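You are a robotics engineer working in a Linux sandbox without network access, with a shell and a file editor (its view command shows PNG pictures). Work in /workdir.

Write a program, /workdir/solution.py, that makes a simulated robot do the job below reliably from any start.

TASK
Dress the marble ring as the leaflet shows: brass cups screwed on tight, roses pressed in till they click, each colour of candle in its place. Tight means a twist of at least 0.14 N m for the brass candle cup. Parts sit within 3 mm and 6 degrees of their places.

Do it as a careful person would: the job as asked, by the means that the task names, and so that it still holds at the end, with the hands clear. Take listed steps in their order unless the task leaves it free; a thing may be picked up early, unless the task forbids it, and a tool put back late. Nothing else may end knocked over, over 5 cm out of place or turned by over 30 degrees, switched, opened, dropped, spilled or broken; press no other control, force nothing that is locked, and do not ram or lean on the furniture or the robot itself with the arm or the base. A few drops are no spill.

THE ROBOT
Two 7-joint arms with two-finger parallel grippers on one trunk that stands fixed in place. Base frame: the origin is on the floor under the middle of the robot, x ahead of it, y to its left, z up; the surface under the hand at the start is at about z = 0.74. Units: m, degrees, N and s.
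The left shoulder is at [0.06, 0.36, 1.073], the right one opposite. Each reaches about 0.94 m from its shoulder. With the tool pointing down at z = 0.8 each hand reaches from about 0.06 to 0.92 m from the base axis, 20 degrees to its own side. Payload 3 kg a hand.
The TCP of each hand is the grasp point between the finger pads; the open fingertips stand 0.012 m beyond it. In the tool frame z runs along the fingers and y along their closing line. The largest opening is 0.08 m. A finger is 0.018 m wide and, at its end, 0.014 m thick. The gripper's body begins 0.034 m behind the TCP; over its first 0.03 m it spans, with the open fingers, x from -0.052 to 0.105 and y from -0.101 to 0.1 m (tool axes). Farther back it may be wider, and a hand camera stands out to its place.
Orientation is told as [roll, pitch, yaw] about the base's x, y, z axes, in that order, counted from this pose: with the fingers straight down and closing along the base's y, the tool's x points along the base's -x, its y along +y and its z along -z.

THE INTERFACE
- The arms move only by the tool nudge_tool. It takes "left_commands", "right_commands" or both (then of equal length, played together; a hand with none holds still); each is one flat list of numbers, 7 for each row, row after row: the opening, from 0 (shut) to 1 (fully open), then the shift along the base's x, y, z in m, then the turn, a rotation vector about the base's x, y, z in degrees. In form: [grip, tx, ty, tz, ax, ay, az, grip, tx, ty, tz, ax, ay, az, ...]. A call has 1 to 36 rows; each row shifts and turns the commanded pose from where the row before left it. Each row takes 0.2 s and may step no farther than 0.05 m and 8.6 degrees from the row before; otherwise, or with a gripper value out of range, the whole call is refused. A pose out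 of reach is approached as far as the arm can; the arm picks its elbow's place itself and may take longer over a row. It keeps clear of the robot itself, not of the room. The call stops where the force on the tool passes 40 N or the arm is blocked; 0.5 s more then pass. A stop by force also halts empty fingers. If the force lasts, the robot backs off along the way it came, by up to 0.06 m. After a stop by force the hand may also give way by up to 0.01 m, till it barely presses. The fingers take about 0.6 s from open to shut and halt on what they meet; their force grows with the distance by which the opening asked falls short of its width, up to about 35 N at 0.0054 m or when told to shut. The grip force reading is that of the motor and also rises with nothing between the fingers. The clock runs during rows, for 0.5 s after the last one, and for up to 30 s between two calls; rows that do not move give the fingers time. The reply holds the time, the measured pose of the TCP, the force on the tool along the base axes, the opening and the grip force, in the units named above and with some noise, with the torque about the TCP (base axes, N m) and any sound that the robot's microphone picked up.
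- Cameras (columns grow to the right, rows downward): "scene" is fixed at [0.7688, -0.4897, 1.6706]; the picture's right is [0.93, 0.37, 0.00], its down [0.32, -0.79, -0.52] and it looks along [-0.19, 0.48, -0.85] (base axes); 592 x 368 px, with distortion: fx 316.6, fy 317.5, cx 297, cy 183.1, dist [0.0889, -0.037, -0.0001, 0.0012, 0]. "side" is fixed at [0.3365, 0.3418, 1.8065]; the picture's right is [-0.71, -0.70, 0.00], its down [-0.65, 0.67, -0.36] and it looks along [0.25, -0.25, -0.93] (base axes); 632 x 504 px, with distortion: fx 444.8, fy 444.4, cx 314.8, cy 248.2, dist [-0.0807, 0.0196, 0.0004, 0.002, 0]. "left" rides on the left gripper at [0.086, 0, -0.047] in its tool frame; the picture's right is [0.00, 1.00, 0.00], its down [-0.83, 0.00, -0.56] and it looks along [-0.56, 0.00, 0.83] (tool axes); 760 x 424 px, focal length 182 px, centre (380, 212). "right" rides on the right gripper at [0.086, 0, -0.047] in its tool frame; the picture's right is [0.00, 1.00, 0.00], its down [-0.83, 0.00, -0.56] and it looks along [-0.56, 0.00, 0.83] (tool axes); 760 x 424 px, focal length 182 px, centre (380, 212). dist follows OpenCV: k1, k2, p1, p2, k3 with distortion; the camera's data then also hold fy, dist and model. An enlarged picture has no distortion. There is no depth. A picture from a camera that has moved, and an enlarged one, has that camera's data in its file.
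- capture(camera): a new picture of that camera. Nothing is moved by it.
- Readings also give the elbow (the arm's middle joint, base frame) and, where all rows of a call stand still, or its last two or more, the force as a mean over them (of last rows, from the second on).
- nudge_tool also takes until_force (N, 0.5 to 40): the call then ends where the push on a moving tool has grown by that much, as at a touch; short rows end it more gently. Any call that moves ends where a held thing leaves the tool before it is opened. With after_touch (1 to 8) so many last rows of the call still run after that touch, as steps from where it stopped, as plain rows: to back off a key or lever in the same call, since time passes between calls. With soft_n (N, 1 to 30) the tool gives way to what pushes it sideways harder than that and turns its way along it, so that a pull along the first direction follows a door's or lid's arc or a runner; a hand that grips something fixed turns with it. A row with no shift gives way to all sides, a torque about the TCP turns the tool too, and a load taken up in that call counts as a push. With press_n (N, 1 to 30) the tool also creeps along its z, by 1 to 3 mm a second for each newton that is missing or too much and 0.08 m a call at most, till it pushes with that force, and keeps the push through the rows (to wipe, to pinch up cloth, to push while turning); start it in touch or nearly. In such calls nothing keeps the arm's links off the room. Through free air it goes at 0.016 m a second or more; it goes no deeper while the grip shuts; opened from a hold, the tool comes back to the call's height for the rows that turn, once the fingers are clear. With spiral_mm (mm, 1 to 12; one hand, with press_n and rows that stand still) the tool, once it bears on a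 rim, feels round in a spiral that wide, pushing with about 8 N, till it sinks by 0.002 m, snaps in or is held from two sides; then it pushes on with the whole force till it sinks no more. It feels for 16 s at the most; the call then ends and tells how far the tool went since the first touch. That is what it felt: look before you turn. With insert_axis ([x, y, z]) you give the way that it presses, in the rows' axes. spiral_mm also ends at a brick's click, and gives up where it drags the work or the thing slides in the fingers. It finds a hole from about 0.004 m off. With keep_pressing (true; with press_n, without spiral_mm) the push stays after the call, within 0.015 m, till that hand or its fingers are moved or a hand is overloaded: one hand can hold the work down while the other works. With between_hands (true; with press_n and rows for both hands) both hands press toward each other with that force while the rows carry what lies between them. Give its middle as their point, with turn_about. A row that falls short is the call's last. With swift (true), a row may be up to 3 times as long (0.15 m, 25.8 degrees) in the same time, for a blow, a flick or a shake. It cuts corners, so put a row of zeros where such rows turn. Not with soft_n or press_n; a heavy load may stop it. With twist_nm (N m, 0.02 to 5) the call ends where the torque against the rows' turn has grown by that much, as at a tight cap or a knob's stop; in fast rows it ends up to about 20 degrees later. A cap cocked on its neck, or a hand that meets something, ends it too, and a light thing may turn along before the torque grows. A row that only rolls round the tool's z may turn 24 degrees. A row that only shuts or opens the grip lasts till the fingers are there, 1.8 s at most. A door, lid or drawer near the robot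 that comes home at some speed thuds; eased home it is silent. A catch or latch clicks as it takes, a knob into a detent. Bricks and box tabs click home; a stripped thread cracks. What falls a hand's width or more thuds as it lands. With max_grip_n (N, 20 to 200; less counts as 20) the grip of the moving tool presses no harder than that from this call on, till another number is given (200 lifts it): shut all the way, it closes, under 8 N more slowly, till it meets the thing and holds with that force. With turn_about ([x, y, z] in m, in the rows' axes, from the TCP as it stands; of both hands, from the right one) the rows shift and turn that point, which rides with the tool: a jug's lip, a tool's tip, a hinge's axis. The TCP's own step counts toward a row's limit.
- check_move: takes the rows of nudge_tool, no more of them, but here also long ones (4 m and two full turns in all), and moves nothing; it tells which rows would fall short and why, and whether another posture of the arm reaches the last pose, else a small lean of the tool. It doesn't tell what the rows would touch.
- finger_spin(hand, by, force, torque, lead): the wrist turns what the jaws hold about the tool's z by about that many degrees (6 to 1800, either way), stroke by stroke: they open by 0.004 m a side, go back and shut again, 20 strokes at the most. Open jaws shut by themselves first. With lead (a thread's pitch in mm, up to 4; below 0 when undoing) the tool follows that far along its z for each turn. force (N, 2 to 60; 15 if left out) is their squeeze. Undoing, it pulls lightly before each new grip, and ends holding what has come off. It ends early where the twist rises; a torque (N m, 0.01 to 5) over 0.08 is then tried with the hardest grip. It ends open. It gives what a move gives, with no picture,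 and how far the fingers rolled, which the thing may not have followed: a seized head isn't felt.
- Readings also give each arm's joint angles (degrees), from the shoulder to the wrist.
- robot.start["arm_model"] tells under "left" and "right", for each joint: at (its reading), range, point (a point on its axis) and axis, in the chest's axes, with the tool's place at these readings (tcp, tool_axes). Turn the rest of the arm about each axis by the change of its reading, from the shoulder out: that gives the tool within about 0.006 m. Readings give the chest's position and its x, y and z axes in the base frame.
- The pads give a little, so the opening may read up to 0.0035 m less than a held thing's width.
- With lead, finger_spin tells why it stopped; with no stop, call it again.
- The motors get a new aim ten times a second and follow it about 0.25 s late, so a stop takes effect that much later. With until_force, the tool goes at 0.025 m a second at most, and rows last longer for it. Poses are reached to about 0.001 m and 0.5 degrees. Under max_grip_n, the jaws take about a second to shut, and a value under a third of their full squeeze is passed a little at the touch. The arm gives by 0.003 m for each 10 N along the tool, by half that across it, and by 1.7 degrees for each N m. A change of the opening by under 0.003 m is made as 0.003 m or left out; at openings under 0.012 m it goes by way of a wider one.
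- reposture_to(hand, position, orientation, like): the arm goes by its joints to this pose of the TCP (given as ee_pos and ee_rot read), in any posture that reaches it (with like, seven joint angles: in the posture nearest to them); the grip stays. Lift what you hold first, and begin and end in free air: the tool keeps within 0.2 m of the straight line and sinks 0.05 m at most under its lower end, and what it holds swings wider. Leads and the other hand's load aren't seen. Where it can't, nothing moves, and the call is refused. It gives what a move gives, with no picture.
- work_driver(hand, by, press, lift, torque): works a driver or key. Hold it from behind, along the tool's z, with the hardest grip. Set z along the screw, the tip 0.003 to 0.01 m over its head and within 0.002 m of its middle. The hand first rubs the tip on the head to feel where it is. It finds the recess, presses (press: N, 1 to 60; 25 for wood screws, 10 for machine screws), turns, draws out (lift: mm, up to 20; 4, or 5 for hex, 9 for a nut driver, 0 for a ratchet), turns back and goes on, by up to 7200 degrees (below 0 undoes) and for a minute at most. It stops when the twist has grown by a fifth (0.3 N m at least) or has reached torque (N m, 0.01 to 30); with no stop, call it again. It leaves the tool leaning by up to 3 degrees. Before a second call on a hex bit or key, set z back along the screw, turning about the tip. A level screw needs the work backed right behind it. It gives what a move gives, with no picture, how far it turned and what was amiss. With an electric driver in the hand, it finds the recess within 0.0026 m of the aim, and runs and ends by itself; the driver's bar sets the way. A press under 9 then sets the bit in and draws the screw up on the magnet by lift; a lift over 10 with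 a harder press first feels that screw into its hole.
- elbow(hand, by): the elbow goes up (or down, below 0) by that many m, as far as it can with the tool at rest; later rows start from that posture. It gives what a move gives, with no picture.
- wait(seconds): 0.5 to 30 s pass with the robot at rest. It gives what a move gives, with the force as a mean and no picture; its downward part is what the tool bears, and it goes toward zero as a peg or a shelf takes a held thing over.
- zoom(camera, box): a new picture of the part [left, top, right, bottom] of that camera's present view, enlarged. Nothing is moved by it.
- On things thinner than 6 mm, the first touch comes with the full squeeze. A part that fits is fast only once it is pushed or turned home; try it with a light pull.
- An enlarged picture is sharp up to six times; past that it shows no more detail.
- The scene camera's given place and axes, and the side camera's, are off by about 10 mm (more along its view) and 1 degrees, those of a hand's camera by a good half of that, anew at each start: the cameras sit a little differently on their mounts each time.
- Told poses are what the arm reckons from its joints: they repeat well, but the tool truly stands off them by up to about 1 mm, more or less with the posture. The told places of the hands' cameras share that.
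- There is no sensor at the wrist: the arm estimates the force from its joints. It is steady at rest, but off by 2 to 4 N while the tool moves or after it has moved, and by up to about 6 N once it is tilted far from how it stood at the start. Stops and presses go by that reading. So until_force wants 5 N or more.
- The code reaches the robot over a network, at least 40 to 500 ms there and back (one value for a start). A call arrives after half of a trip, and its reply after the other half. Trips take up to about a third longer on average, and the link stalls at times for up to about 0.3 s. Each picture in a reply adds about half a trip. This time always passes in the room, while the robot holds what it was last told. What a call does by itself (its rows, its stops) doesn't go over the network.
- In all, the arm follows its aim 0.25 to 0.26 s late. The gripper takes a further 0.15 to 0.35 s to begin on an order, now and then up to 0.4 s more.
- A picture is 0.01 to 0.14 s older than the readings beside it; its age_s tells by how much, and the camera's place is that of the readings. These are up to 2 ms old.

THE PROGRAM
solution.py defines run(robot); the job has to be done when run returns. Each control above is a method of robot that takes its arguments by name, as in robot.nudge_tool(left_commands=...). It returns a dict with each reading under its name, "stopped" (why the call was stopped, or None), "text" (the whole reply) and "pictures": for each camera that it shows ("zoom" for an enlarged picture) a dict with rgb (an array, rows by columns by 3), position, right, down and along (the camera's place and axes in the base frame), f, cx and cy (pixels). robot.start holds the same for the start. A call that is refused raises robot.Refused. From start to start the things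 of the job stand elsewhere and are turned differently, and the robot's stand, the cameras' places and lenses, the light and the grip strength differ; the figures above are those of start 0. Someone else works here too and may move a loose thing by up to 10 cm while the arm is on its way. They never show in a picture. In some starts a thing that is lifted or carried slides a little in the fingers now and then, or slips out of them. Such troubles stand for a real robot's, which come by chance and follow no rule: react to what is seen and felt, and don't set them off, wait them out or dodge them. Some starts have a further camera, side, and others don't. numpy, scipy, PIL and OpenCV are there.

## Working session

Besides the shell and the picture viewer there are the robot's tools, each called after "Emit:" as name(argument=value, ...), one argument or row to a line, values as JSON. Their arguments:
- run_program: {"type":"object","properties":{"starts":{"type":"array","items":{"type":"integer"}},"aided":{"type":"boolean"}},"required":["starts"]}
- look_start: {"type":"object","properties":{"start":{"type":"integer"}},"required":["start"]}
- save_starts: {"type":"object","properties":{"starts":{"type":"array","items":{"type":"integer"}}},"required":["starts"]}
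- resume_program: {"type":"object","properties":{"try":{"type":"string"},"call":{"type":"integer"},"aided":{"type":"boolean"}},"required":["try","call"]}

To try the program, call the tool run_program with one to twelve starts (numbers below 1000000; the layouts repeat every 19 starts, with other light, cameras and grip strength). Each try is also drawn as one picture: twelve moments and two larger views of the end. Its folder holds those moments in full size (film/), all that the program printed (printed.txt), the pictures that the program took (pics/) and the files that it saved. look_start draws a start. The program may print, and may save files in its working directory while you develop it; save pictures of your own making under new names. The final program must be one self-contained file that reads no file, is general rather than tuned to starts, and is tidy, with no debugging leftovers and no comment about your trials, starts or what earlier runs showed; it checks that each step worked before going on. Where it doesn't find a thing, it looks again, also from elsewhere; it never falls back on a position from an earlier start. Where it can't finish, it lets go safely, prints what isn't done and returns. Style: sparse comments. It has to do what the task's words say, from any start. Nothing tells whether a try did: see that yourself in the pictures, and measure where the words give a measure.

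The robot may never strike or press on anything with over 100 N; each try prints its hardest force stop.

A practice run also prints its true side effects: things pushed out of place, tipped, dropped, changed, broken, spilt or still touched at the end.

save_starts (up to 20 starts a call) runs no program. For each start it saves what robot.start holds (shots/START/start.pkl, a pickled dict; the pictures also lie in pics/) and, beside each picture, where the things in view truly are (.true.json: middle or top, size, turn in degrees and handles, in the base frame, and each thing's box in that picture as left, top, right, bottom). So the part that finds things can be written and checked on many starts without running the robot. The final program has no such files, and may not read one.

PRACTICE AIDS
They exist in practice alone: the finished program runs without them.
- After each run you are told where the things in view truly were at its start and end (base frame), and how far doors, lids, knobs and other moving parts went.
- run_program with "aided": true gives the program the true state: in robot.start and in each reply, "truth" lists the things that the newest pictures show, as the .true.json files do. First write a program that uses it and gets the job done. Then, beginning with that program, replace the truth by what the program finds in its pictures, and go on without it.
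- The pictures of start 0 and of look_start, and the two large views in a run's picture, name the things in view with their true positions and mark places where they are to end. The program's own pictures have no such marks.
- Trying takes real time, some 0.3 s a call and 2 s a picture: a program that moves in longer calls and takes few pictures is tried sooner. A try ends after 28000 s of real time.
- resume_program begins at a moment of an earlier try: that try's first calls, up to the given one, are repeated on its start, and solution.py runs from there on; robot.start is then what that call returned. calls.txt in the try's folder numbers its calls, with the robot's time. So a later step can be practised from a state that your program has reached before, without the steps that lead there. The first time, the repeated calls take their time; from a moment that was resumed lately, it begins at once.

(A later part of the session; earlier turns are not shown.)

```bash
cd /workdir; sed 's/T \[[^]]*\]//; s/stopped in row.*got \[/STOP [/' runs/011_start0/o.txt | cut -c1-200
```

```text
 t 264.4 [0.6116, 0.0394, 0.799] [0.0, 0.4, -59.7] F [-0.1, 0.0, 0.5]  o 0.0 23.7 STOP ["stopped in row 9 (left hand): the force on the tool changed by as much as was asked; the commanded pose now lie
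[([0.611, 0.04, 0.77], [0.753, 0.787], 0)] [([0.682, 0.04, 0.756], -90.0)]
 t 265.9 [0.6118, 0.0394, 0.7989] [0.0, 0.4, -59.7] F [-1.2, 0.7, 4.3]  o 0.0 24.0 None []
[([0.611, 0.04, 0.77], [0.753, 0.787], 0)] [([0.682, 0.04, 0.756], -90.0)]
 t 267.4 [0.6119, 0.0394, 0.7989] [0.0, 0.4, -59.7] F [-1.9, 1.2, 6.4]  o 0.0 23.7 None []
[([0.611, 0.04, 0.77], [0.753, 0.787], 0)] [([0.682, 0.04, 0.756], -90.0)]
 t 268.9 [0.612, 0.0393, 0.7989] [0.0, 0.4, -59.7] F [-2.7, 1.7, 8.5]  o 0.0 23.8 None []
[([0.611, 0.04, 0.77], [0.753, 0.787], 0)] [([0.682, 0.04, 0.756], -90.0)]
 t 270.4 [0.612, 0.0395, 0.7988] [0.0, 0.3, -59.7] F [-3.2, 1.0, 12.0]  o 0.0 23.6 None []
[([0.611, 0.04, 0.77], [0.753, 0.787], 0)] [([0.682, 0.04, 0.756], -90.0)]
 t 271.9 [0.6121, 0.0392, 0.7989] [0.0, 0.4, -59.7] F [-4.5, 2.7, 14.0]  o 0.0 24.3 None []
[([0.612, 0.04, 0.77], [0.753, 0.787], 1)] [([0.682, 0.04, 0.756], -90.0)]
 t 273.4 [0.6117, 0.0396, 0.7976] [0.0, 0.4, -59.8] F [-5.2, 3.2, 16.5]  o 0.0 24.0 None ['heard: snap']
[([0.611, 0.04, 0.769], [0.752, 0.786], 0)] [([0.682, 0.04, 0.756], -90.0)]
 t 274.9 [0.612, 0.04, 0.7976] [0.0, 0.4, -59.7] F [-6.5, 4.1, 18.2]  o 0.0 24.2 None []
[([0.611, 0.04, 0.769], [0.752, 0.786], 0)] [([0.682, 0.04, 0.756], -90.0)]
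 t 276.4 [0.6123, 0.0404, 0.7979] [0.1, 0.3, -59.7] F [-5.9, 5.3, 22.9]  o 0.0 23.8 None []
[([0.611, 0.04, 0.769], [0.752, 0.786], 0)] [([0.682, 0.04, 0.756], -90.0)]
[([0.611, 0.041, 0.769], [0.752, 0.786], 0)] [([0.682, 0.04, 0.756], -90.0)]
 t 285.1 [0.6148, 0.2602, 0.7666] [0.2, -0.2, -120.1] F [-0.9, -0.5, -0.2]  o 0.0292 35.4 None []
[([0.615, 0.26, 0.757], [0.74, 0.774], 0)] [([0.682, 0.04, 0.756], -90.0)]
 t 291.0 [0.6884, 0.1184, 0.7948] [0.0, -0.1, -135.2] F [0.1, -0.1, -0.8]  o 0.0292 35.3 None []
[([0.689, 0.118, 0.785], [0.768, 0.802], 0)] [([0.682, 0.04, 0.756], -90.0)]
 t 293.9 [0.6887, 0.1188, 0.78] [0.0, -0.1, -135.2] F [0.0, -0.4, 0.9]  o 0.0292 35.2 STOP ["stopped in row 10 (left hand): the force on the tool changed by as much as was asked; the commanded pose no
[([0.689, 0.118, 0.77], [0.753, 0.787], 0)] [([0.682, 0.04, 0.756], -90.0)]
 t 296.6 [0.6892, 0.1186, 0.7797] [0.0, 0.0, -135.2] F [-2.0, 0.2, 6.3]  o 0.0292 34.9 None []
[([0.689, 0.118, 0.77], [0.753, 0.787], 0)] [([0.682, 0.04, 0.756], -90.0)]
 t 299.3 [0.6892, 0.1184, 0.7797] [0.1, 0.0, -135.2] F [-2.3, 1.2, 9.9]  o 0.0292 34.9 None []
[([0.689, 0.118, 0.77], [0.753, 0.787], 0)] [([0.682, 0.04, 0.756], -90.0)]
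 t 302.0 [0.6892, 0.1185, 0.7796] [0.2, 0.1, -135.2] F [-3.5, 0.8, 15.1]  o 0.0292 34.7 None []
[([0.69, 0.118, 0.77], [0.753, 0.787], 0)] [([0.682, 0.04, 0.756], -90.0)]
 t 304.7 [0.6888, 0.1187, 0.7786] [0.1, 0.1, -135.2] F [-9.2, 2.8, 18.1]  o 0.0292 35.3 None ['heard: snap']
[([0.689, 0.118, 0.769], [0.752, 0.786], 0)] [([0.682, 0.04, 0.756], -90.0)]
 t 307.4 [0.6888, 0.1186, 0.7786] [0.1, 0.1, -135.2] F [-10.8, 3.6, 22.1]  o 0.0292 34.7 None []
[([0.689, 0.118, 0.769], [0.752, 0.786], 0)] [([0.682, 0.04, 0.756], -90.0)]
 t 309.2 [0.6888, 0.1186, 0.7786] [0.1, 0.1, -135.2] F [-9.0, 2.7, 18.2]  o 0.0292 35.3 None []
[([0.689, 0.118, 0.769], [0.752, 0.786], 0)] [([0.682, 0.04, 0.756], -90.0)]
 t 310.7 [0.6888, 0.1186, 0.7786] [0.1, 0.1, -135.2] F [-9.0, 2.7, 18.2]  o 0.0292 34.7 None []
[([0.689, 0.118, 0.769], [0.752, 0.786], 0)] [([0.682, 0.04, 0.756], -90.0)]
 t 312.2 [0.6888, 0.1187, 0.7786] [0.1, 0.1, -135.2] F [-8.1, 2.3, 16.2]  o 0.0292 34.8 None []
[([0.689, 0.118, 0.769], [0.752, 0.786], 0)] [([0.682, 0.04, 0.756], -90.0)]
 t 313.7 [0.6888, 0.1187, 0.7786] [0.1, 0.1, -135.2] F [-7.2, 1.9, 14.2]  o 0.0292 34.7 None []
[([0.689, 0.118, 0.769], [0.752, 0.786], 0)] [([0.682, 0.04, 0.756], -90.0)]
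 t 315.2 [0.6888, 0.1186, 0.7786] [0.1, 0.1, -135.2] F [-6.2, 1.6, 12.3]  o 0.0292 35.0 None []
[([0.689, 0.118, 0.769], [0.752, 0.786], 0)] [([0.682, 0.04, 0.756], -90.0)]
 t 317.3 [0.6888, 0.1187, 0.7786] [0.1, 0.0, -135.2] F [-0.5, -0.9, 0.0]  o 0.0482 0.0 None []
[([0.689, 0.118, 0.769], [0.752, 0.786], 0)] [([0.682, 0.04, 0.756], -90.0)]
 t 318.2 [0.6886, 0.1189, 0.8035] [0.2, 0.0, -135.2] F [-0.3, -0.2, -1.2]  o 0.0482 0.1 None []
[([0.689, 0.118, 0.769], [0.752, 0.786], 0)] [([0.682, 0.04, 0.756], -90.0)]
```

```bash
cd /workdir; cat > src/a_core.py <<'E'
"""Dress the marble ring as its leaflet shows: screw on the cups, press in the roses, set the candles."""
from functools import cached_property

import cv2
import numpy as np
from scipy import ndimage
from scipy.optimize import least_squares
from scipy.spatial.transform import Rotation

UP = np.array([0.0, 0.0, 1.0])
TOOL_DOWN = np.diag([-1.0, 1.0, -1.0])
TABLE_GUESS = 0.74
MAX_OPENING = 0.08
TIP = 0.012
REACH = 0.703                       # shoulder to wrist, with the elbow still bent
CAMERA_AT = np.array([0.086, 0.0, -0.047])

RING_HEIGHT = 0.024
RING_INNER, RING_OUTER = 0.052, 0.104
SEAT_RADIUS = 0.078
HOLE_RADIUS, HOLE_CHAMFER = 0.0033, 0.0015


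class Trouble(Exception):
    """A step did not work; the caller looks again and retries."""


def attitude(yaw, lean=0.0):
    """Tool axes for a yaw and a lean about the closing line (above 0 lifts the camera)."""
    return Rotation.from_euler("yz", [lean, yaw], degrees=True).as_matrix() @ TOOL_DOWN


def heading(degrees):
    a = np.radians(degrees)
    return np.stack([np.cos(a), np.sin(a), np.zeros_like(a)], -1)


def bearing(vector):
    return float(np.degrees(np.arctan2(vector[1], vector[0])))


def wrap(degrees):
    return (degrees + 180.0) % 360.0 - 180.0


def gap(a, b):
    return float(np.hypot(a[0] - b[0], a[1] - b[1]))


def level(point, z):
    return np.array([point[0], point[1], z])


def ramp(x, zero, one):
    return np.clip((x - zero) / (one - zero), 0.0, 1.0)


def sample(image, uv, outside=np.nan):
    uv = np.asarray(uv, np.float32)
    flat = uv.reshape(-1, uv.shape[-2], 2)
    out = cv2.remap(image, flat, None, cv2.INTER_LINEAR, borderMode=cv2.BORDER_CONSTANT,
                    borderValue=(outside,) * 4)
    return out.reshape(uv.shape[:-1] + image.shape[2:])


class View:
    """A picture of a hand camera, with the camera's place corrected by the hand's calibration."""

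    def __init__(self, picture, mount, white):
        self.picture = picture
        self.white = white
        self.rgb = picture["rgb"]
        self.f = picture["f"]
        self.centre = np.array([picture["cx"], picture["cy"]]) - 0.5
        told = np.array([picture["right"], picture["down"], picture["along"]]).T
        self.eye = picture["position"] + told @ mount[:3]
        self.axes = told @ Rotation.from_rotvec(mount[3:]).as_matrix()

    def project(self, points):
        q = (points - self.eye) @ self.axes
        return self.centre + self.f * q[..., :2] / np.maximum(q[..., 2:], 1e-3)

    def ground(self, uv, z):
        """Where the rays of these pixels meet the level z."""
        q = (np.asarray(uv, float) - self.centre) / self.f
        ray = q @ self.axes[:, :2].T + self.axes[:, 2]
        return self.eye + ray * (z - self.eye[2]) / np.minimum(ray[..., 2:], -1e-3)

    def scale(self, point):
        """Pixels per metre at a point."""
        return self.f / max((point - self.eye) @ self.axes[:, 2], 1e-3)

    def plan(self, image, centre, half, cell, outside=np.nan):
        """The image as seen from straight above on the level of centre, and the points of its cells."""
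        steps = np.arange(-half, half + cell / 2, cell)
        x, y = np.meshgrid(steps, steps, indexing="ij")
        points = centre + np.stack([x, y, np.zeros_like(x)], -1)
        return sample(image, self.project(points), outside), points

    @cached_property
    def linear(self):
        return cv2.GaussianBlur(self.rgb.astype(np.float32), (0, 0), 0.7) / np.float32(self.white)

    @cached_property
    def chroma(self):
        """log(red / green), log(blue / green) and brightness."""
        r, g, b = np.moveaxis(self.linear + 6.0, -1, 0)
        return np.dstack([np.log(r / g), np.log(b / g), self.linear.max(-1)])


class Hand:
    def __init__(self, robot, side):
        self.robot, self.side = robot, side
        self.sign = 1.0 if side == "left" else -1.0
        chest = np.array(robot.start["chest position"])
        self.shoulder = chest + np.array(robot.start["arm_model"][side]["point"][0])
        self.mount = np.zeros(6)
        self.white = np.ones(3)
        self.reply = robot.start
        self.yaw = self.reply[side + "_ee_rot"][2]
        self.width = min(self.opening, MAX_OPENING)
        self.take(robot.start)

    def take(self, reply):
        self.reply = reply
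        self.tcp = np.array(reply[self.side + "_ee_pos"])
        self.axes = Rotation.from_euler("xyz", reply[self.side + "_ee_rot"], degrees=True).as_matrix() @ TOOL_DOWN
        closing = self.axes[:, 1]
        turn = self.sign * reply[self.side + "_joint angles"][6] + bearing(self.tcp - self.shoulder)
        self.yaw = turn + wrap(bearing(closing) - 90.0 - turn)
        self.lean = float(np.degrees(np.arctan2(-self.axes[:, 2] @ heading(self.yaw), -self.axes[2, 2])))
        return reply

    @property
    def opening(self):
        return self.reply[self.side + "_opening"]

    @property
    def force(self):
        return np.array(self.reply[self.side + "_ft_force"])

    def stretch(self, tcp, yaw=0.0, lean=0.0):
        along = attitude(yaw, lean)[:, 2]
        to_flange = tcp - 0.207 * along - self.shoulder
        axial = to_flange @ along
        return float(np.hypot(axial, np.linalg.norm(to_flange - axial * along) - 0.088))

    def within_reach(self, tcp, yaw=0.0, lean=0.0):
        """The point itself, or the nearest one towards the shoulder that the hand reaches."""
        tcp = np.array(tcp, float)
        inward = -heading(bearing(tcp - self.shoulder))
        while self.stretch(tcp, yaw, lean) > REACH - 0.008 and gap(tcp, self.shoulder) > 0.3:
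            tcp += 0.005 * inward
        return tcp

    def yaws(self, tcp, step=5.0):
        """The yaws that the wrist allows at a place."""
        return np.sort(bearing(tcp - self.shoulder) + self.sign * np.arange(-190.0, 95.1, step))

    def rows(self, stops, step=0.04):
        """Rows that lead from the present pose through stops, each a (tcp, yaw, lean)."""
        rows = []
        tcp, yaw, lean, axes = self.tcp, self.yaw, self.lean, self.axes
        for goal, goal_yaw, goal_lean in stops:
            turn = np.hypot(goal_yaw - yaw, goal_lean - lean)
            count = int(max(np.ceil(np.linalg.norm(goal - tcp) / step), np.ceil(turn / 7.0), 1))
            for share in np.arange(1, count + 1) / count:
                ahead = attitude(yaw + share * (goal_yaw - yaw), lean + share * (goal_lean - lean))
                spin = Rotation.from_matrix(ahead @ axes.T).as_rotvec(degrees=True)
                spin *= min(1.0, 8.5 / max(np.linalg.norm(spin), 1e-9))
                rows.append([*((goal - tcp) / count), *spin])
                axes = Rotation.from_rotvec(spin, degrees=True).as_matrix() @ axes
            tcp, yaw, lean = goal, goal_yaw, goal_lean
        return rows

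    def commands(self, rows):
        return {self.side + "_commands": [float(x) for row in rows for x in (self.width / MAX_OPENING, *row)]}

    def play(self, rows, **options):
        """Runs rows; returns why they were stopped, or None."""
        for first in range(0, len(rows), 36):
            self.take(self.robot.nudge_tool(**self.commands(rows[first:first + 36]), **options))
            if self.reply["stopped"]:
                return self.reply["stopped"]
        return None

    def go(self, tcp, yaw=None, lean=None, step=0.04, **options):
        stop = (np.array(tcp, float), self.yaw if yaw is None else yaw, self.lean if lean is None else lean)
        return self.play(self.rows([stop], step), **options)

    def settle(self, tcp, yaw, lean, tolerance=0.0004):
        for _ in range(3):
            if np.linalg.norm(self.tcp - tcp) < tolerance and abs(self.yaw - yaw) < 1.0:
                return
            self.go(tcp, yaw, lean)
        if np.linalg.norm(self.tcp - tcp) > 0.002:
            raise Trouble(f"the {self.side} hand does not reach its pose")

    def grip(self, width):
        self.width = width
        self.play([[0.0] * 6])

    def view(self, picture):
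        return View(picture, self.mount, self.white)

    def capture(self):
        return self.view(self.robot.capture(camera=self.side)["pictures"][self.side])

    def zoom(self, points, margin):
        """An enlarged picture that holds the points, with a margin (m) round them."""
        told = dict(self.robot.start["pictures"][self.side])
        start_axes = Rotation.from_euler("xyz", self.robot.start[self.side + "_ee_rot"], degrees=True).as_matrix()
        turn = self.axes @ (start_axes @ TOOL_DOWN).T
        told.update({name: turn @ told[name] for name in ("right", "down", "along")})
        told["position"] = self.tcp + self.axes @ CAMERA_AT
        wide = self.view(told)
        points = np.atleast_2d(points)
        uv = wide.project(points)
        pad = np.array([[margin * wide.scale(p)] for p in points])
        size = np.array(wide.rgb.shape[1::-1])
        low = np.clip((uv - pad).min(0), 0, size - 40)
        high = np.clip((uv + pad).max(0), low + 40, size)
        box = [int(round(x)) for x in (*low, *high)]
        return self.view(self.robot.zoom(camera=self.side, box=box)["pictures"]["zoom"])

E
cat > src/b_ring.py <<'E'

class Ring:
    """The ring's pose: the middle of its top and the bearing of its bow. Seats count anticlockwise from the bow."""

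    def __init__(self, centre, bow):
        self.centre, self.bow = np.array(centre, float), bow

    def seat(self, index):
        """Even seats are holes, odd seats are studs."""
        return self.centre + SEAT_RADIUS * heading(self.bow + 45.0 * np.asarray(index))

    @property
    def table(self):
        return self.centre[2] - RING_HEIGHT

    @property
    def rim(self):
        return self.centre + RING_OUTER * heading(np.arange(0.0, 360.0, 30.0))


HOLES, STUDS = (0, 2, 4, 6), (1, 3, 5, 7)


def annulus(cell, inner, outer, half):
    steps = np.arange(-round(half / cell), round(half / cell) + 1) * cell
    radius = np.hypot(*np.meshgrid(steps, steps))
    mask = ((radius >= inner) & (radius <= outer)).astype(np.float32)
    return mask / mask.sum()


def find_ring(view, near, search, bow=None):
    """The ring within search of near: grey all round, with wood inside and outside, and a red bow."""
    cell = 0.002 if search < 0.05 else 0.004
    plan, points = view.plan(view.chroma, near, search + 0.14, cell)
    seen = np.isfinite(plan[..., 0])
    red, blue = np.nan_to_num(plan[..., 0]), np.nan_to_num(plan[..., 1])
    warmth = red - blue
    wood = np.median(warmth[seen & (warmth > 0.3)]) if (seen & (warmth > 0.3)).any() else 0.6
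    grey = (seen * ramp(warmth, wood - 0.2, wood - 0.35) * ramp(np.abs(red), 0.25, 0.15)).astype(np.float32)
    warm = (seen * ramp(warmth, wood - 0.35, wood - 0.2)).astype(np.float32)

    def share(image, inner, outer):
        return cv2.filter2D(image, -1, annulus(cell, inner, outer, 0.125), borderType=cv2.BORDER_CONSTANT)

    score = (share(grey, RING_INNER, RING_OUTER) * share(warm, 0.0, RING_INNER - 0.012)
             * (1.0 + share(grey, RING_OUTER - 0.008, RING_OUTER) - share(grey, RING_OUTER, RING_OUTER + 0.012)) / 2)
    score[np.abs(points - near).max(-1) > search] = 0.0
    best = np.unravel_index(score.argmax(), score.shape)
    if score[best] < 0.25:
        return None
    centre = points[best]
    angles = np.arange(0.0, 360.0, 1.0)
    band = centre - 0.01 * UP + np.linspace(0.106, 0.116, 5)[:, None, None] * heading(angles)
    colours = np.nan_to_num(sample(view.chroma, view.project(band)))
    redness = (ramp(colours[..., 0], 0.6, 0.9) * (colours[..., 1] > -0.3)).mean(0)
    spread = ndimage.uniform_filter1d(redness, 41, mode="wrap")
    if spread.max() > 0.3:
        close = np.abs(wrap(angles - angles[spread.argmax()])) < 32
        bow = bearing((redness * close) @ heading(angles))
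    return None if bow is None else Ring(centre, bow)


def find_hole(view, near, search):
    """The pixel of a hole's middle within search of near, or None."""
    cell = 0.0002
    plan, points = view.plan(view.linear, near - HOLE_CHAMFER * UP, search + 0.006, cell)
    seen = np.isfinite(plan[..., 0])
    if seen.mean() < 0.3:
        return None
    plan = np.where(seen[..., None], plan, np.median(plan[seen], axis=0))
    shade = cv2.GaussianBlur(plan[..., 2], (0, 0), 1.5)
    shade /= np.median(shade) + 1.0
    slopes = np.array(np.gradient(shade))
    slopes /= np.hypot(*slopes) + 0.02
    offsets = np.array(np.meshgrid(np.arange(-24, 25), np.arange(-24, 25), indexing="ij")) * cell
    radius = np.hypot(*offsets) + 1e-9
    rim = np.exp(-((radius - HOLE_RADIUS) / 0.0003) ** 2)
    score = sum(cv2.filter2D(s, -1, rim / rim.sum() * o / radius) for s, o in zip(slopes, offsets))
    brass = cv2.GaussianBlur((plan[..., 0] - plan[..., 2]) / (plan.sum(-1) + 1.0), (0, 0), 8) > 0.2
    score[brass | ~ndimage.binary_erosion(seen, iterations=26)] = 0.0
    if score.max() < 0.3:
        return None
    middle = np.array(np.unravel_index(score.argmax(), score.shape), float)
    spokes = heading(np.arange(0.0, 360.0, 10.0))[:, :2]
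    radii = np.arange(11.0, 22.0, 0.25)
    for _ in range(2):
        profile = ndimage.map_coordinates(shade, np.moveaxis(middle + spokes[:, None] * radii[:, None], -1, 0))
        edge = radii[np.gradient(profile, axis=1).argmax(1)]
        fit = least_squares(lambda x: spokes @ x[:2] + x[2] - edge, [0.0, 0.0, HOLE_RADIUS / cell],
                            loss="cauchy", f_scale=0.5)
        middle += fit.x[:2]
    return view.project(points[0, 0] + cell * np.append(middle, 0.0))

E
cat > src/exp6.py <<'E'

def run(robot):
    import pickle,time
    D={'cal':[],'survey':[],'tips':[],'leaf':[],'touch':{}}
    hands=[Hand(robot,'left'),Hand(robot,'right')]
    rs=[find_ring(h.view(robot.start['pictures'][h.side]),np.array([0.6,0,0.764]),0.3) for h in hands]
    ring=[r for r in rs if r is not None][0]
    D['ring0']=(ring.centre,ring.bow)
    c=ring.centre
    park=lambda h: np.array([0.35,0.45*h.sign,1.05])
    for h in hands: h.go(park(h),0,0)
    for h in hands:
        for yaw,lean,back,hh in [(0,0,0.11,0.32),(0,0,0.08,0.21),(-90,0,0.07,0.21),(-180,0,0.07,0.23),(-90,0,0.11,0.32)]:
            yaw*=h.sign
            eye=c-back*heading(yaw)+hh*UP
            h.go(h.within_reach(eye-attitude(yaw,lean)@CAMERA_AT,yaw,lean),yaw,lean)
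            D['cal'].append((h.side,h.zoom(ring.rim,0.012).picture,h.tcp,h.axes))
        h.width=0.0
        h.go([c[0]-0.2,c[1]+0.1*h.sign,1.03],0,25)
        h.grip(0.0)
        D['tips'].append((h.side,h.zoom(h.tcp+0.006*h.axes[:,2],0.022).picture,h.tcp,h.axes))
        h.go([c[0]-0.02,c[1]+0.05*h.sign,1.04],0,-15)
        h.grip(0.08)
        D['leaf'].append((h.side,h.capture().picture,h.tcp,h.axes))
        D['leaf'].append((h.side,h.zoom([level(c+[0.25,y,0],0.83) for y in(-0.25,0.2)],0.05).picture,h.tcp,h.axes))
        for dx,dy,yaw in [(-0.25,0.12,0),(-0.25,0.42,0),(-0.03,0.42,0),(-0.03,0.14,0),(0.1,0.14,-180),(0.1,0.42,-180)]:
            yaw*=h.sign
            h.go(h.within_reach([c[0]+dx,c[1]+dy*h.sign,1.03],yaw),yaw,0)
            D['survey'].append((h.side,h.capture().picture,h.tcp,h.axes))
        if len(robot.start.get('truth',[])):
            true=[np.array(t['centre']) for t in robot.start['truth'] if 'rack' in t['name']]
            if true:
                p=true[0]+[-0.04-0.078,-0.26,0]; h.width=0.0
                h.go(level(p,1.0),90*(-h.sign),0); h.go(level(p,0.79))
                h.go(level(p,0.765),step=0.002,until_force=5); D['touch'][h.side]=h.tcp[2]
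                h.go(level(p,1.0)); h.width=0.08
        h.go(park(h),0,0)
    pickle.dump(D,open('data.pkl','wb'))
E
cat > t_ring0.py <<'E'
exec(open('src/a_core.py').read()+open('src/b_ring.py').read())
import pickle,time
for s in range(19):
    st=pickle.load(open(f'shots/{s}/start.pkl','rb')); o=[]
    for side in('left','right'):
        t=time.time(); r=find_ring(View(st['pictures'][side],np.zeros(6),np.ones(3)),np.array([0.6,0,0.764]),0.3)
        o.append(None if r is None else (r.centre[:2].round(3).tolist(),round(r.bow)))
    print(s,o,round(time.time()-t,2))
E
python3 t_ring0.py; cat src/a_core.py src/b_ring.py src/exp6.py > solution.py
```

```text
0 [([0.696, 0.044], -178), ([0.684, 0.032], 178)] 0.03
1 [([0.588, 0.04], -177), ([0.588, 0.048], 178)] 0.03
2 [([0.676, 0.04], -177), ([0.684, 0.044], 177)] 0.03
3 [([0.584, -0.004], -179), ([0.592, -0.008], 177)] 0.03
4 [None, None] 0.03
5 [([0.588, 0.084], -178), ([0.58, 0.088], 178)] 0.03
6 [([0.592, -0.06], -179), ([0.592, -0.056], 177)] 0.03
7 [None, ([0.584, -0.068], 176)] 0.03
8 [([0.592, 0.044], -177), ([0.584, 0.04], 179)] 0.03
9 [None, None] 0.03
10 [([0.592, -0.112], -177), ([0.58, -0.104], 177)] 0.03
11 [None, ([0.588, -0.06], 177)] 0.03
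12 [([0.628, -0.072], -179), ([0.624, -0.052], 178)] 0.03
13 [([0.628, -0.056], -178), ([0.624, -0.06], 180)] 0.03
14 [([0.644, -0.112], -178), ([0.636, -0.112], 177)] 0.03
15 [([0.672, 0.044], -178), ([0.692, 0.036], 176)] 0.03
16 [([0.696, -0.012], -177), None] 0.03
17 [([0.68, 0.044], -178), ([0.7, 0.052], 179)] 0.03
18 [None, ([0.592, -0.064], 178)] 0.03
```

```bash
cd /workdir; ls; ls src runs; cat src/a_core.py
```

```text
cal1.py
mont.py
mounts.py
pics
runs
sheet.py
shots
solution.py
src
start0
t_ring0.py
tab.py
tab.txt
v
runs:
002_start1
003_start0
004_start0
005_start1
005_start4
006_start0
007_start0
008_start0
009_start0
010_start0
011_start0

src:
a_core.py
b_ring.py
base0.py
exp1.py
exp2.py
exp3.py
exp4.py
exp5.py
exp6.py
"""Dress the marble ring as its leaflet shows: screw on the cups, press in the roses, set the candles."""
from functools import cached_property

import cv2
import numpy as np
from scipy import ndimage
from scipy.optimize import least_squares
from scipy.spatial.transform import Rotation

UP = np.array([0.0, 0.0, 1.0])
TOOL_DOWN = np.diag([-1.0, 1.0, -1.0])
TABLE_GUESS = 0.74
MAX_OPENING = 0.08
TIP = 0.012
REACH = 0.703                       # shoulder to wrist, with the elbow still bent
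CAMERA_AT = np.array([0.086, 0.0, -0.047])

RING_HEIGHT = 0.024
RING_INNER, RING_OUTER = 0.052, 0.104
SEAT_RADIUS = 0.078
HOLE_RADIUS, HOLE_CHAMFER = 0.0033, 0.0015


class Trouble(Exception):
    """A step did not work; the caller looks again and retries."""


def attitude(yaw, lean=0.0):
    """Tool axes for a yaw and a lean about the closing line (above 0 lifts the camera)."""
    return Rotation.from_euler("yz", [lean, yaw], degrees=True).as_matrix() @ TOOL_DOWN


def heading(degrees):
    a = np.radians(degrees)
    return np.stack([np.cos(a), np.sin(a), np.zeros_like(a)], -1)


def bearing(vector):
    return float(np.degrees(np.arctan2(vector[1], vector[0])))


def wrap(degrees):
    return (degrees + 180.0) % 360.0 - 180.0


def gap(a, b):
    return float(np.hypot(a[0] - b[0], a[1] - b[1]))


def level(point, z):
    return np.array([point[0], point[1], z])


def ramp(x, zero, one):
    return np.clip((x - zero) / (one - zero), 0.0, 1.0)


def sample(image, uv, outside=np.nan):
    uv = np.asarray(uv, np.float32)
    flat = uv.reshape(-1, uv.shape[-2], 2)
    out = cv2.remap(image, flat, None, cv2.INTER_LINEAR, borderMode=cv2.BORDER_CONSTANT,
                    borderValue=(outside,) * 4)
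    return out.reshape(uv.shape[:-1] + image.shape[2:])


class View:
    """A picture of a hand camera, with the camera's place corrected by the hand's calibration."""

    def __init__(self, picture, mount, white):
        self.picture = picture
        self.white = white
        self.rgb = picture["rgb"]
        self.f = picture["f"]
        self.centre = np.array([picture["cx"], picture["cy"]]) - 0.5
        told = np.array([picture["right"], picture["down"], picture["along"]]).T
        self.eye = picture["position"] + told @ mount[:3]
        self.axes = told @ Rotation.from_rotvec(mount[3:]).as_matrix()

    def project(self, points):
        q = (points - self.eye) @ self.axes
        return self.centre + self.f * q[..., :2] / np.maximum(q[..., 2:], 1e-3)

    def ground(self, uv, z):
        """Where the rays of these pixels meet the level z."""
        q = (np.asarray(uv, float) - self.centre) / self.f
        ray = q @ self.axes[:, :2].T + self.axes[:, 2]
        return self.eye + ray * (z - self.eye[2]) / np.minimum(ray[..., 2:], -1e-3)

    def scale(self, point):
        """Pixels per metre at a point."""
        return self.f / max((point - self.eye) @ self.axes[:, 2], 1e-3)

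    def plan(self, image, centre, half, cell, outside=np.nan):
        """The image as seen from straight above on the level of centre, and the points of its cells."""
        steps = np.arange(-half, half + cell / 2, cell)
        x, y = np.meshgrid(steps, steps, indexing="ij")
        points = centre + np.stack([x, y, np.zeros_like(x)], -1)
        return sample(image, self.project(points), outside), points

    @cached_property
    def linear(self):
        return cv2.GaussianBlur(self.rgb.astype(np.float32), (0, 0), 0.7) / np.float32(self.white)

    @cached_property
    def chroma(self):
        """log(red / green), log(blue / green) and brightness."""
        r, g, b = np.moveaxis(self.linear + 6.0, -1, 0)
        return np.dstack([np.log(r / g), np.log(b / g), self.linear.max(-1)])


class Hand:
    def __init__(self, robot, side):
        self.robot, self.side = robot, side
        self.sign = 1.0 if side == "left" else -1.0
        chest = np.array(robot.start["chest position"])
        self.shoulder = chest + np.array(robot.start["arm_model"][side]["point"][0])
        self.mount = np.zeros(6)
        self.white = np.ones(3)
        self.reply = robot.start
        self.yaw = self.reply[side + "_ee_rot"][2]
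        self.width = min(self.opening, MAX_OPENING)
        self.take(robot.start)

    def take(self, reply):
        self.reply = reply
        self.tcp = np.array(reply[self.side + "_ee_pos"])
        self.axes = Rotation.from_euler("xyz", reply[self.side + "_ee_rot"], degrees=True).as_matrix() @ TOOL_DOWN
        closing = self.axes[:, 1]
        turn = self.sign * reply[self.side + "_joint angles"][6] + bearing(self.tcp - self.shoulder)
        self.yaw = turn + wrap(bearing(closing) - 90.0 - turn)
        self.lean = float(np.degrees(np.arctan2(-self.axes[:, 2] @ heading(self.yaw), -self.axes[2, 2])))
        return reply

    @property
    def opening(self):
        return self.reply[self.side + "_opening"]

    @property
    def force(self):
        return np.array(self.reply[self.side + "_ft_force"])

    def stretch(self, tcp, yaw=0.0, lean=0.0):
        along = attitude(yaw, lean)[:, 2]
        to_flange = tcp - 0.207 * along - self.shoulder
        axial = to_flange @ along
        return float(np.hypot(axial, np.linalg.norm(to_flange - axial * along) - 0.088))

    def within_reach(self, tcp, yaw=0.0, lean=0.0):
        """The point itself, or the nearest one towards the shoulder that the hand reaches."""
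        tcp = np.array(tcp, float)
        inward = -heading(bearing(tcp - self.shoulder))
        while self.stretch(tcp, yaw, lean) > REACH - 0.008 and gap(tcp, self.shoulder) > 0.3:
            tcp += 0.005 * inward
        return tcp

    def yaws(self, tcp, step=5.0):
        """The yaws that the wrist allows at a place."""
        return np.sort(bearing(tcp - self.shoulder) + self.sign * np.arange(-190.0, 95.1, step))

    def rows(self, stops, step=0.04):
        """Rows that lead from the present pose through stops, each a (tcp, yaw, lean)."""
        rows = []
        tcp, yaw, lean, axes = self.tcp, self.yaw, self.lean, self.axes
        for goal, goal_yaw, goal_lean in stops:
            turn = np.hypot(goal_yaw - yaw, goal_lean - lean)
            count = int(max(np.ceil(np.linalg.norm(goal - tcp) / step), np.ceil(turn / 7.0), 1))
            for share in np.arange(1, count + 1) / count:
                ahead = attitude(yaw + share * (goal_yaw - yaw), lean + share * (goal_lean - lean))
                spin = Rotation.from_matrix(ahead @ axes.T).as_rotvec(degrees=True)
                spin *= min(1.0, 8.5 / max(np.linalg.norm(spin), 1e-9))
                rows.append([*((goal - tcp) / count), *spin])
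                axes = Rotation.from_rotvec(spin, degrees=True).as_matrix() @ axes
            tcp, yaw, lean = goal, goal_yaw, goal_lean
        return rows

    def commands(self, rows):
        return {self.side + "_commands": [float(x) for row in rows for x in (self.width / MAX_OPENING, *row)]}

    def play(self, rows, **options):
        """Runs rows; returns why they were stopped, or None."""
        for first in range(0, len(rows), 36):
            self.take(self.robot.nudge_tool(**self.commands(rows[first:first + 36]), **options))
            if self.reply["stopped"]:
                return self.reply["stopped"]
        return None

    def go(self, tcp, yaw=None, lean=None, step=0.04, **options):
        stop = (np.array(tcp, float), self.yaw if yaw is None else yaw, self.lean if lean is None else lean)
        return self.play(self.rows([stop], step), **options)

    def settle(self, tcp, yaw, lean, tolerance=0.0004):
        for _ in range(3):
            if np.linalg.norm(self.tcp - tcp) < tolerance and abs(self.yaw - yaw) < 1.0:
                return
            self.go(tcp, yaw, lean)
        if np.linalg.norm(self.tcp - tcp) > 0.002:
            raise Trouble(f"the {self.side} hand does not reach its pose")

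    def grip(self, width):
        self.width = width
        self.play([[0.0] * 6])

    def view(self, picture):
        return View(picture, self.mount, self.white)

    def capture(self):
        return self.view(self.robot.capture(camera=self.side)["pictures"][self.side])

    def zoom(self, points, margin):
        """An enlarged picture that holds the points, with a margin (m) round them."""
        told = dict(self.robot.start["pictures"][self.side])
        start_axes = Rotation.from_euler("xyz", self.robot.start[self.side + "_ee_rot"], degrees=True).as_matrix()
        turn = self.axes @ (start_axes @ TOOL_DOWN).T
        told.update({name: turn @ told[name] for name in ("right", "down", "along")})
        told["position"] = self.tcp + self.axes @ CAMERA_AT
        wide = self.view(told)
        points = np.atleast_2d(points)
        uv = wide.project(points)
        pad = np.array([[margin * wide.scale(p)] for p in points])
        size = np.array(wide.rgb.shape[1::-1])
        low = np.clip((uv - pad).min(0), 0, size - 40)
        high = np.clip((uv + pad).max(0), low + 40, size)
        box = [int(round(x)) for x in (*low, *high)]
        return self.view(self.robot.zoom(camera=self.side, box=box)["pictures"]["zoom"])
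```

```bash
cd /workdir; cat src/b_ring.py; cat src/exp6.py; cat t_ring0.py; cat mont.py
```

```text
class Ring:
    """The ring's pose: the middle of its top and the bearing of its bow. Seats count anticlockwise from the bow."""

    def __init__(self, centre, bow):
        self.centre, self.bow = np.array(centre, float), bow

    def seat(self, index):
        """Even seats are holes, odd seats are studs."""
        return self.centre + SEAT_RADIUS * heading(self.bow + 45.0 * np.asarray(index))

    @property
    def table(self):
        return self.centre[2] - RING_HEIGHT

    @property
    def rim(self):
        return self.centre + RING_OUTER * heading(np.arange(0.0, 360.0, 30.0))


HOLES, STUDS = (0, 2, 4, 6), (1, 3, 5, 7)


def annulus(cell, inner, outer, half):
    steps = np.arange(-round(half / cell), round(half / cell) + 1) * cell
    radius = np.hypot(*np.meshgrid(steps, steps))
    mask = ((radius >= inner) & (radius <= outer)).astype(np.float32)
    return mask / mask.sum()


def find_ring(view, near, search, bow=None):
    """The ring within search of near: grey all round, with wood inside and outside, and a red bow."""
    cell = 0.002 if search < 0.05 else 0.004
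    plan, points = view.plan(view.chroma, near, search + 0.14, cell)
    seen = np.isfinite(plan[..., 0])
    red, blue = np.nan_to_num(plan[..., 0]), np.nan_to_num(plan[..., 1])
    warmth = red - blue
    wood = np.median(warmth[seen & (warmth > 0.3)]) if (seen & (warmth > 0.3)).any() else 0.6
    grey = (seen * ramp(warmth, wood - 0.2, wood - 0.35) * ramp(np.abs(red), 0.25, 0.15)).astype(np.float32)
    warm = (seen * ramp(warmth, wood - 0.35, wood - 0.2)).astype(np.float32)

    def share(image, inner, outer):
        return cv2.filter2D(image, -1, annulus(cell, inner, outer, 0.125), borderType=cv2.BORDER_CONSTANT)

    score = (share(grey, RING_INNER, RING_OUTER) * share(warm, 0.0, RING_INNER - 0.012)
             * (1.0 + share(grey, RING_OUTER - 0.008, RING_OUTER) - share(grey, RING_OUTER, RING_OUTER + 0.012)) / 2)
    score[np.abs(points - near).max(-1) > search] = 0.0
    best = np.unravel_index(score.argmax(), score.shape)
    if score[best] < 0.25:
        return None
    centre = points[best]
    angles = np.arange(0.0, 360.0, 1.0)
    band = centre - 0.01 * UP + np.linspace(0.106, 0.116, 5)[:, None, None] * heading(angles)
    colours = np.nan_to_num(sample(view.chroma, view.project(band)))
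    redness = (ramp(colours[..., 0], 0.6, 0.9) * (colours[..., 1] > -0.3)).mean(0)
    spread = ndimage.uniform_filter1d(redness, 41, mode="wrap")
    if spread.max() > 0.3:
        close = np.abs(wrap(angles - angles[spread.argmax()])) < 32
        bow = bearing((redness * close) @ heading(angles))
    return None if bow is None else Ring(centre, bow)


def find_hole(view, near, search):
    """The pixel of a hole's middle within search of near, or None."""
    cell = 0.0002
    plan, points = view.plan(view.linear, near - HOLE_CHAMFER * UP, search + 0.006, cell)
    seen = np.isfinite(plan[..., 0])
    if seen.mean() < 0.3:
        return None
    plan = np.where(seen[..., None], plan, np.median(plan[seen], axis=0))
    shade = cv2.GaussianBlur(plan[..., 2], (0, 0), 1.5)
    shade /= np.median(shade) + 1.0
    slopes = np.array(np.gradient(shade))
    slopes /= np.hypot(*slopes) + 0.02
    offsets = np.array(np.meshgrid(np.arange(-24, 25), np.arange(-24, 25), indexing="ij")) * cell
    radius = np.hypot(*offsets) + 1e-9
    rim = np.exp(-((radius - HOLE_RADIUS) / 0.0003) ** 2)
    score = sum(cv2.filter2D(s, -1, rim / rim.sum() * o / radius) for s, o in zip(slopes, offsets))
    brass = cv2.GaussianBlur((plan[..., 0] - plan[..., 2]) / (plan.sum(-1) + 1.0), (0, 0), 8) > 0.2
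    score[brass | ~ndimage.binary_erosion(seen, iterations=26)] = 0.0
    if score.max() < 0.3:
        return None
    middle = np.array(np.unravel_index(score.argmax(), score.shape), float)
    spokes = heading(np.arange(0.0, 360.0, 10.0))[:, :2]
    radii = np.arange(11.0, 22.0, 0.25)
    for _ in range(2):
        profile = ndimage.map_coordinates(shade, np.moveaxis(middle + spokes[:, None] * radii[:, None], -1, 0))
        edge = radii[np.gradient(profile, axis=1).argmax(1)]
        fit = least_squares(lambda x: spokes @ x[:2] + x[2] - edge, [0.0, 0.0, HOLE_RADIUS / cell],
                            loss="cauchy", f_scale=0.5)
        middle += fit.x[:2]
    return view.project(points[0, 0] + cell * np.append(middle, 0.0))


def run(robot):
    import pickle,time
    D={'cal':[],'survey':[],'tips':[],'leaf':[],'touch':{}}
    hands=[Hand(robot,'left'),Hand(robot,'right')]
    rs=[find_ring(h.view(robot.start['pictures'][h.side]),np.array([0.6,0,0.764]),0.3) for h in hands]
    ring=[r for r in rs if r is not None][0]
    D['ring0']=(ring.centre,ring.bow)
    c=ring.centre
    park=lambda h: np.array([0.35,0.45*h.sign,1.05])
    for h in hands: h.go(park(h),0,0)
    for h in hands:
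        for yaw,lean,back,hh in [(0,0,0.11,0.32),(0,0,0.08,0.21),(-90,0,0.07,0.21),(-180,0,0.07,0.23),(-90,0,0.11,0.32)]:
            yaw*=h.sign
            eye=c-back*heading(yaw)+hh*UP
            h.go(h.within_reach(eye-attitude(yaw,lean)@CAMERA_AT,yaw,lean),yaw,lean)
            D['cal'].append((h.side,h.zoom(ring.rim,0.012).picture,h.tcp,h.axes))
        h.width=0.0
        h.go([c[0]-0.2,c[1]+0.1*h.sign,1.03],0,25)
        h.grip(0.0)
        D['tips'].append((h.side,h.zoom(h.tcp+0.006*h.axes[:,2],0.022).picture,h.tcp,h.axes))
        h.go([c[0]-0.02,c[1]+0.05*h.sign,1.04],0,-15)
        h.grip(0.08)
        D['leaf'].append((h.side,h.capture().picture,h.tcp,h.axes))
        D['leaf'].append((h.side,h.zoom([level(c+[0.25,y,0],0.83) for y in(-0.25,0.2)],0.05).picture,h.tcp,h.axes))
        for dx,dy,yaw in [(-0.25,0.12,0),(-0.25,0.42,0),(-0.03,0.42,0),(-0.03,0.14,0),(0.1,0.14,-180),(0.1,0.42,-180)]:
            yaw*=h.sign
            h.go(h.within_reach([c[0]+dx,c[1]+dy*h.sign,1.03],yaw),yaw,0)
            D['survey'].append((h.side,h.capture().picture,h.tcp,h.axes))
        if len(robot.start.get('truth',[])):
            true=[np.array(t['centre']) for t in robot.start['truth'] if 'rack' in t['name']]
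            if true:
                p=true[0]+[-0.04-0.078,-0.26,0]; h.width=0.0
                h.go(level(p,1.0),90*(-h.sign),0); h.go(level(p,0.79))
                h.go(level(p,0.765),step=0.002,until_force=5); D['touch'][h.side]=h.tcp[2]
                h.go(level(p,1.0)); h.width=0.08
        h.go(park(h),0,0)
    pickle.dump(D,open('data.pkl','wb'))
exec(open('src/a_core.py').read()+open('src/b_ring.py').read())
import pickle,time
for s in range(19):
    st=pickle.load(open(f'shots/{s}/start.pkl','rb')); o=[]
    for side in('left','right'):
        t=time.time(); r=find_ring(View(st['pictures'][side],np.zeros(6),np.ones(3)),np.array([0.6,0,0.764]),0.3)
        o.append(None if r is None else (r.centre[:2].round(3).tolist(),round(r.bow)))
    print(s,o,round(time.time()-t,2))
import sys,cv2,numpy as np
# usage: mont.py out cols [-r] [-s scale] files...
a=sys.argv[1:]; out=a.pop(0); cols=int(a.pop(0)); rot=False; sc=1
while a[0] in('-r','-s'):
    o=a.pop(0)
    if o=='-r': rot=True
    else: sc=float(a.pop(0))
ims=[]
for f in a:
    im=cv2.imread(f)
    if rot: im=np.ascontiguousarray(im[::-1,::-1])
    if sc!=1: im=cv2.resize(im,None,fx=sc,fy=sc,interpolation=cv2.INTER_AREA if sc<1 else cv2.INTER_CUBIC)
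    cv2.putText(im,f.split('/')[-1][:-4],(4,16),0,0.5,(0,0,255),1)
    ims.append(im)
H=max(i.shape[0] for i in ims);W=max(i.shape[1] for i in ims)
rows=(len(ims)+cols-1)//cols
g=np.zeros((rows*H,cols*W,3),np.uint8)
for k,im in enumerate(ims): g[k//cols*H:k//cols*H+im.shape[0],k%cols*W:k%cols*W+im.shape[1]]=im
cv2.imwrite(out,g)
```

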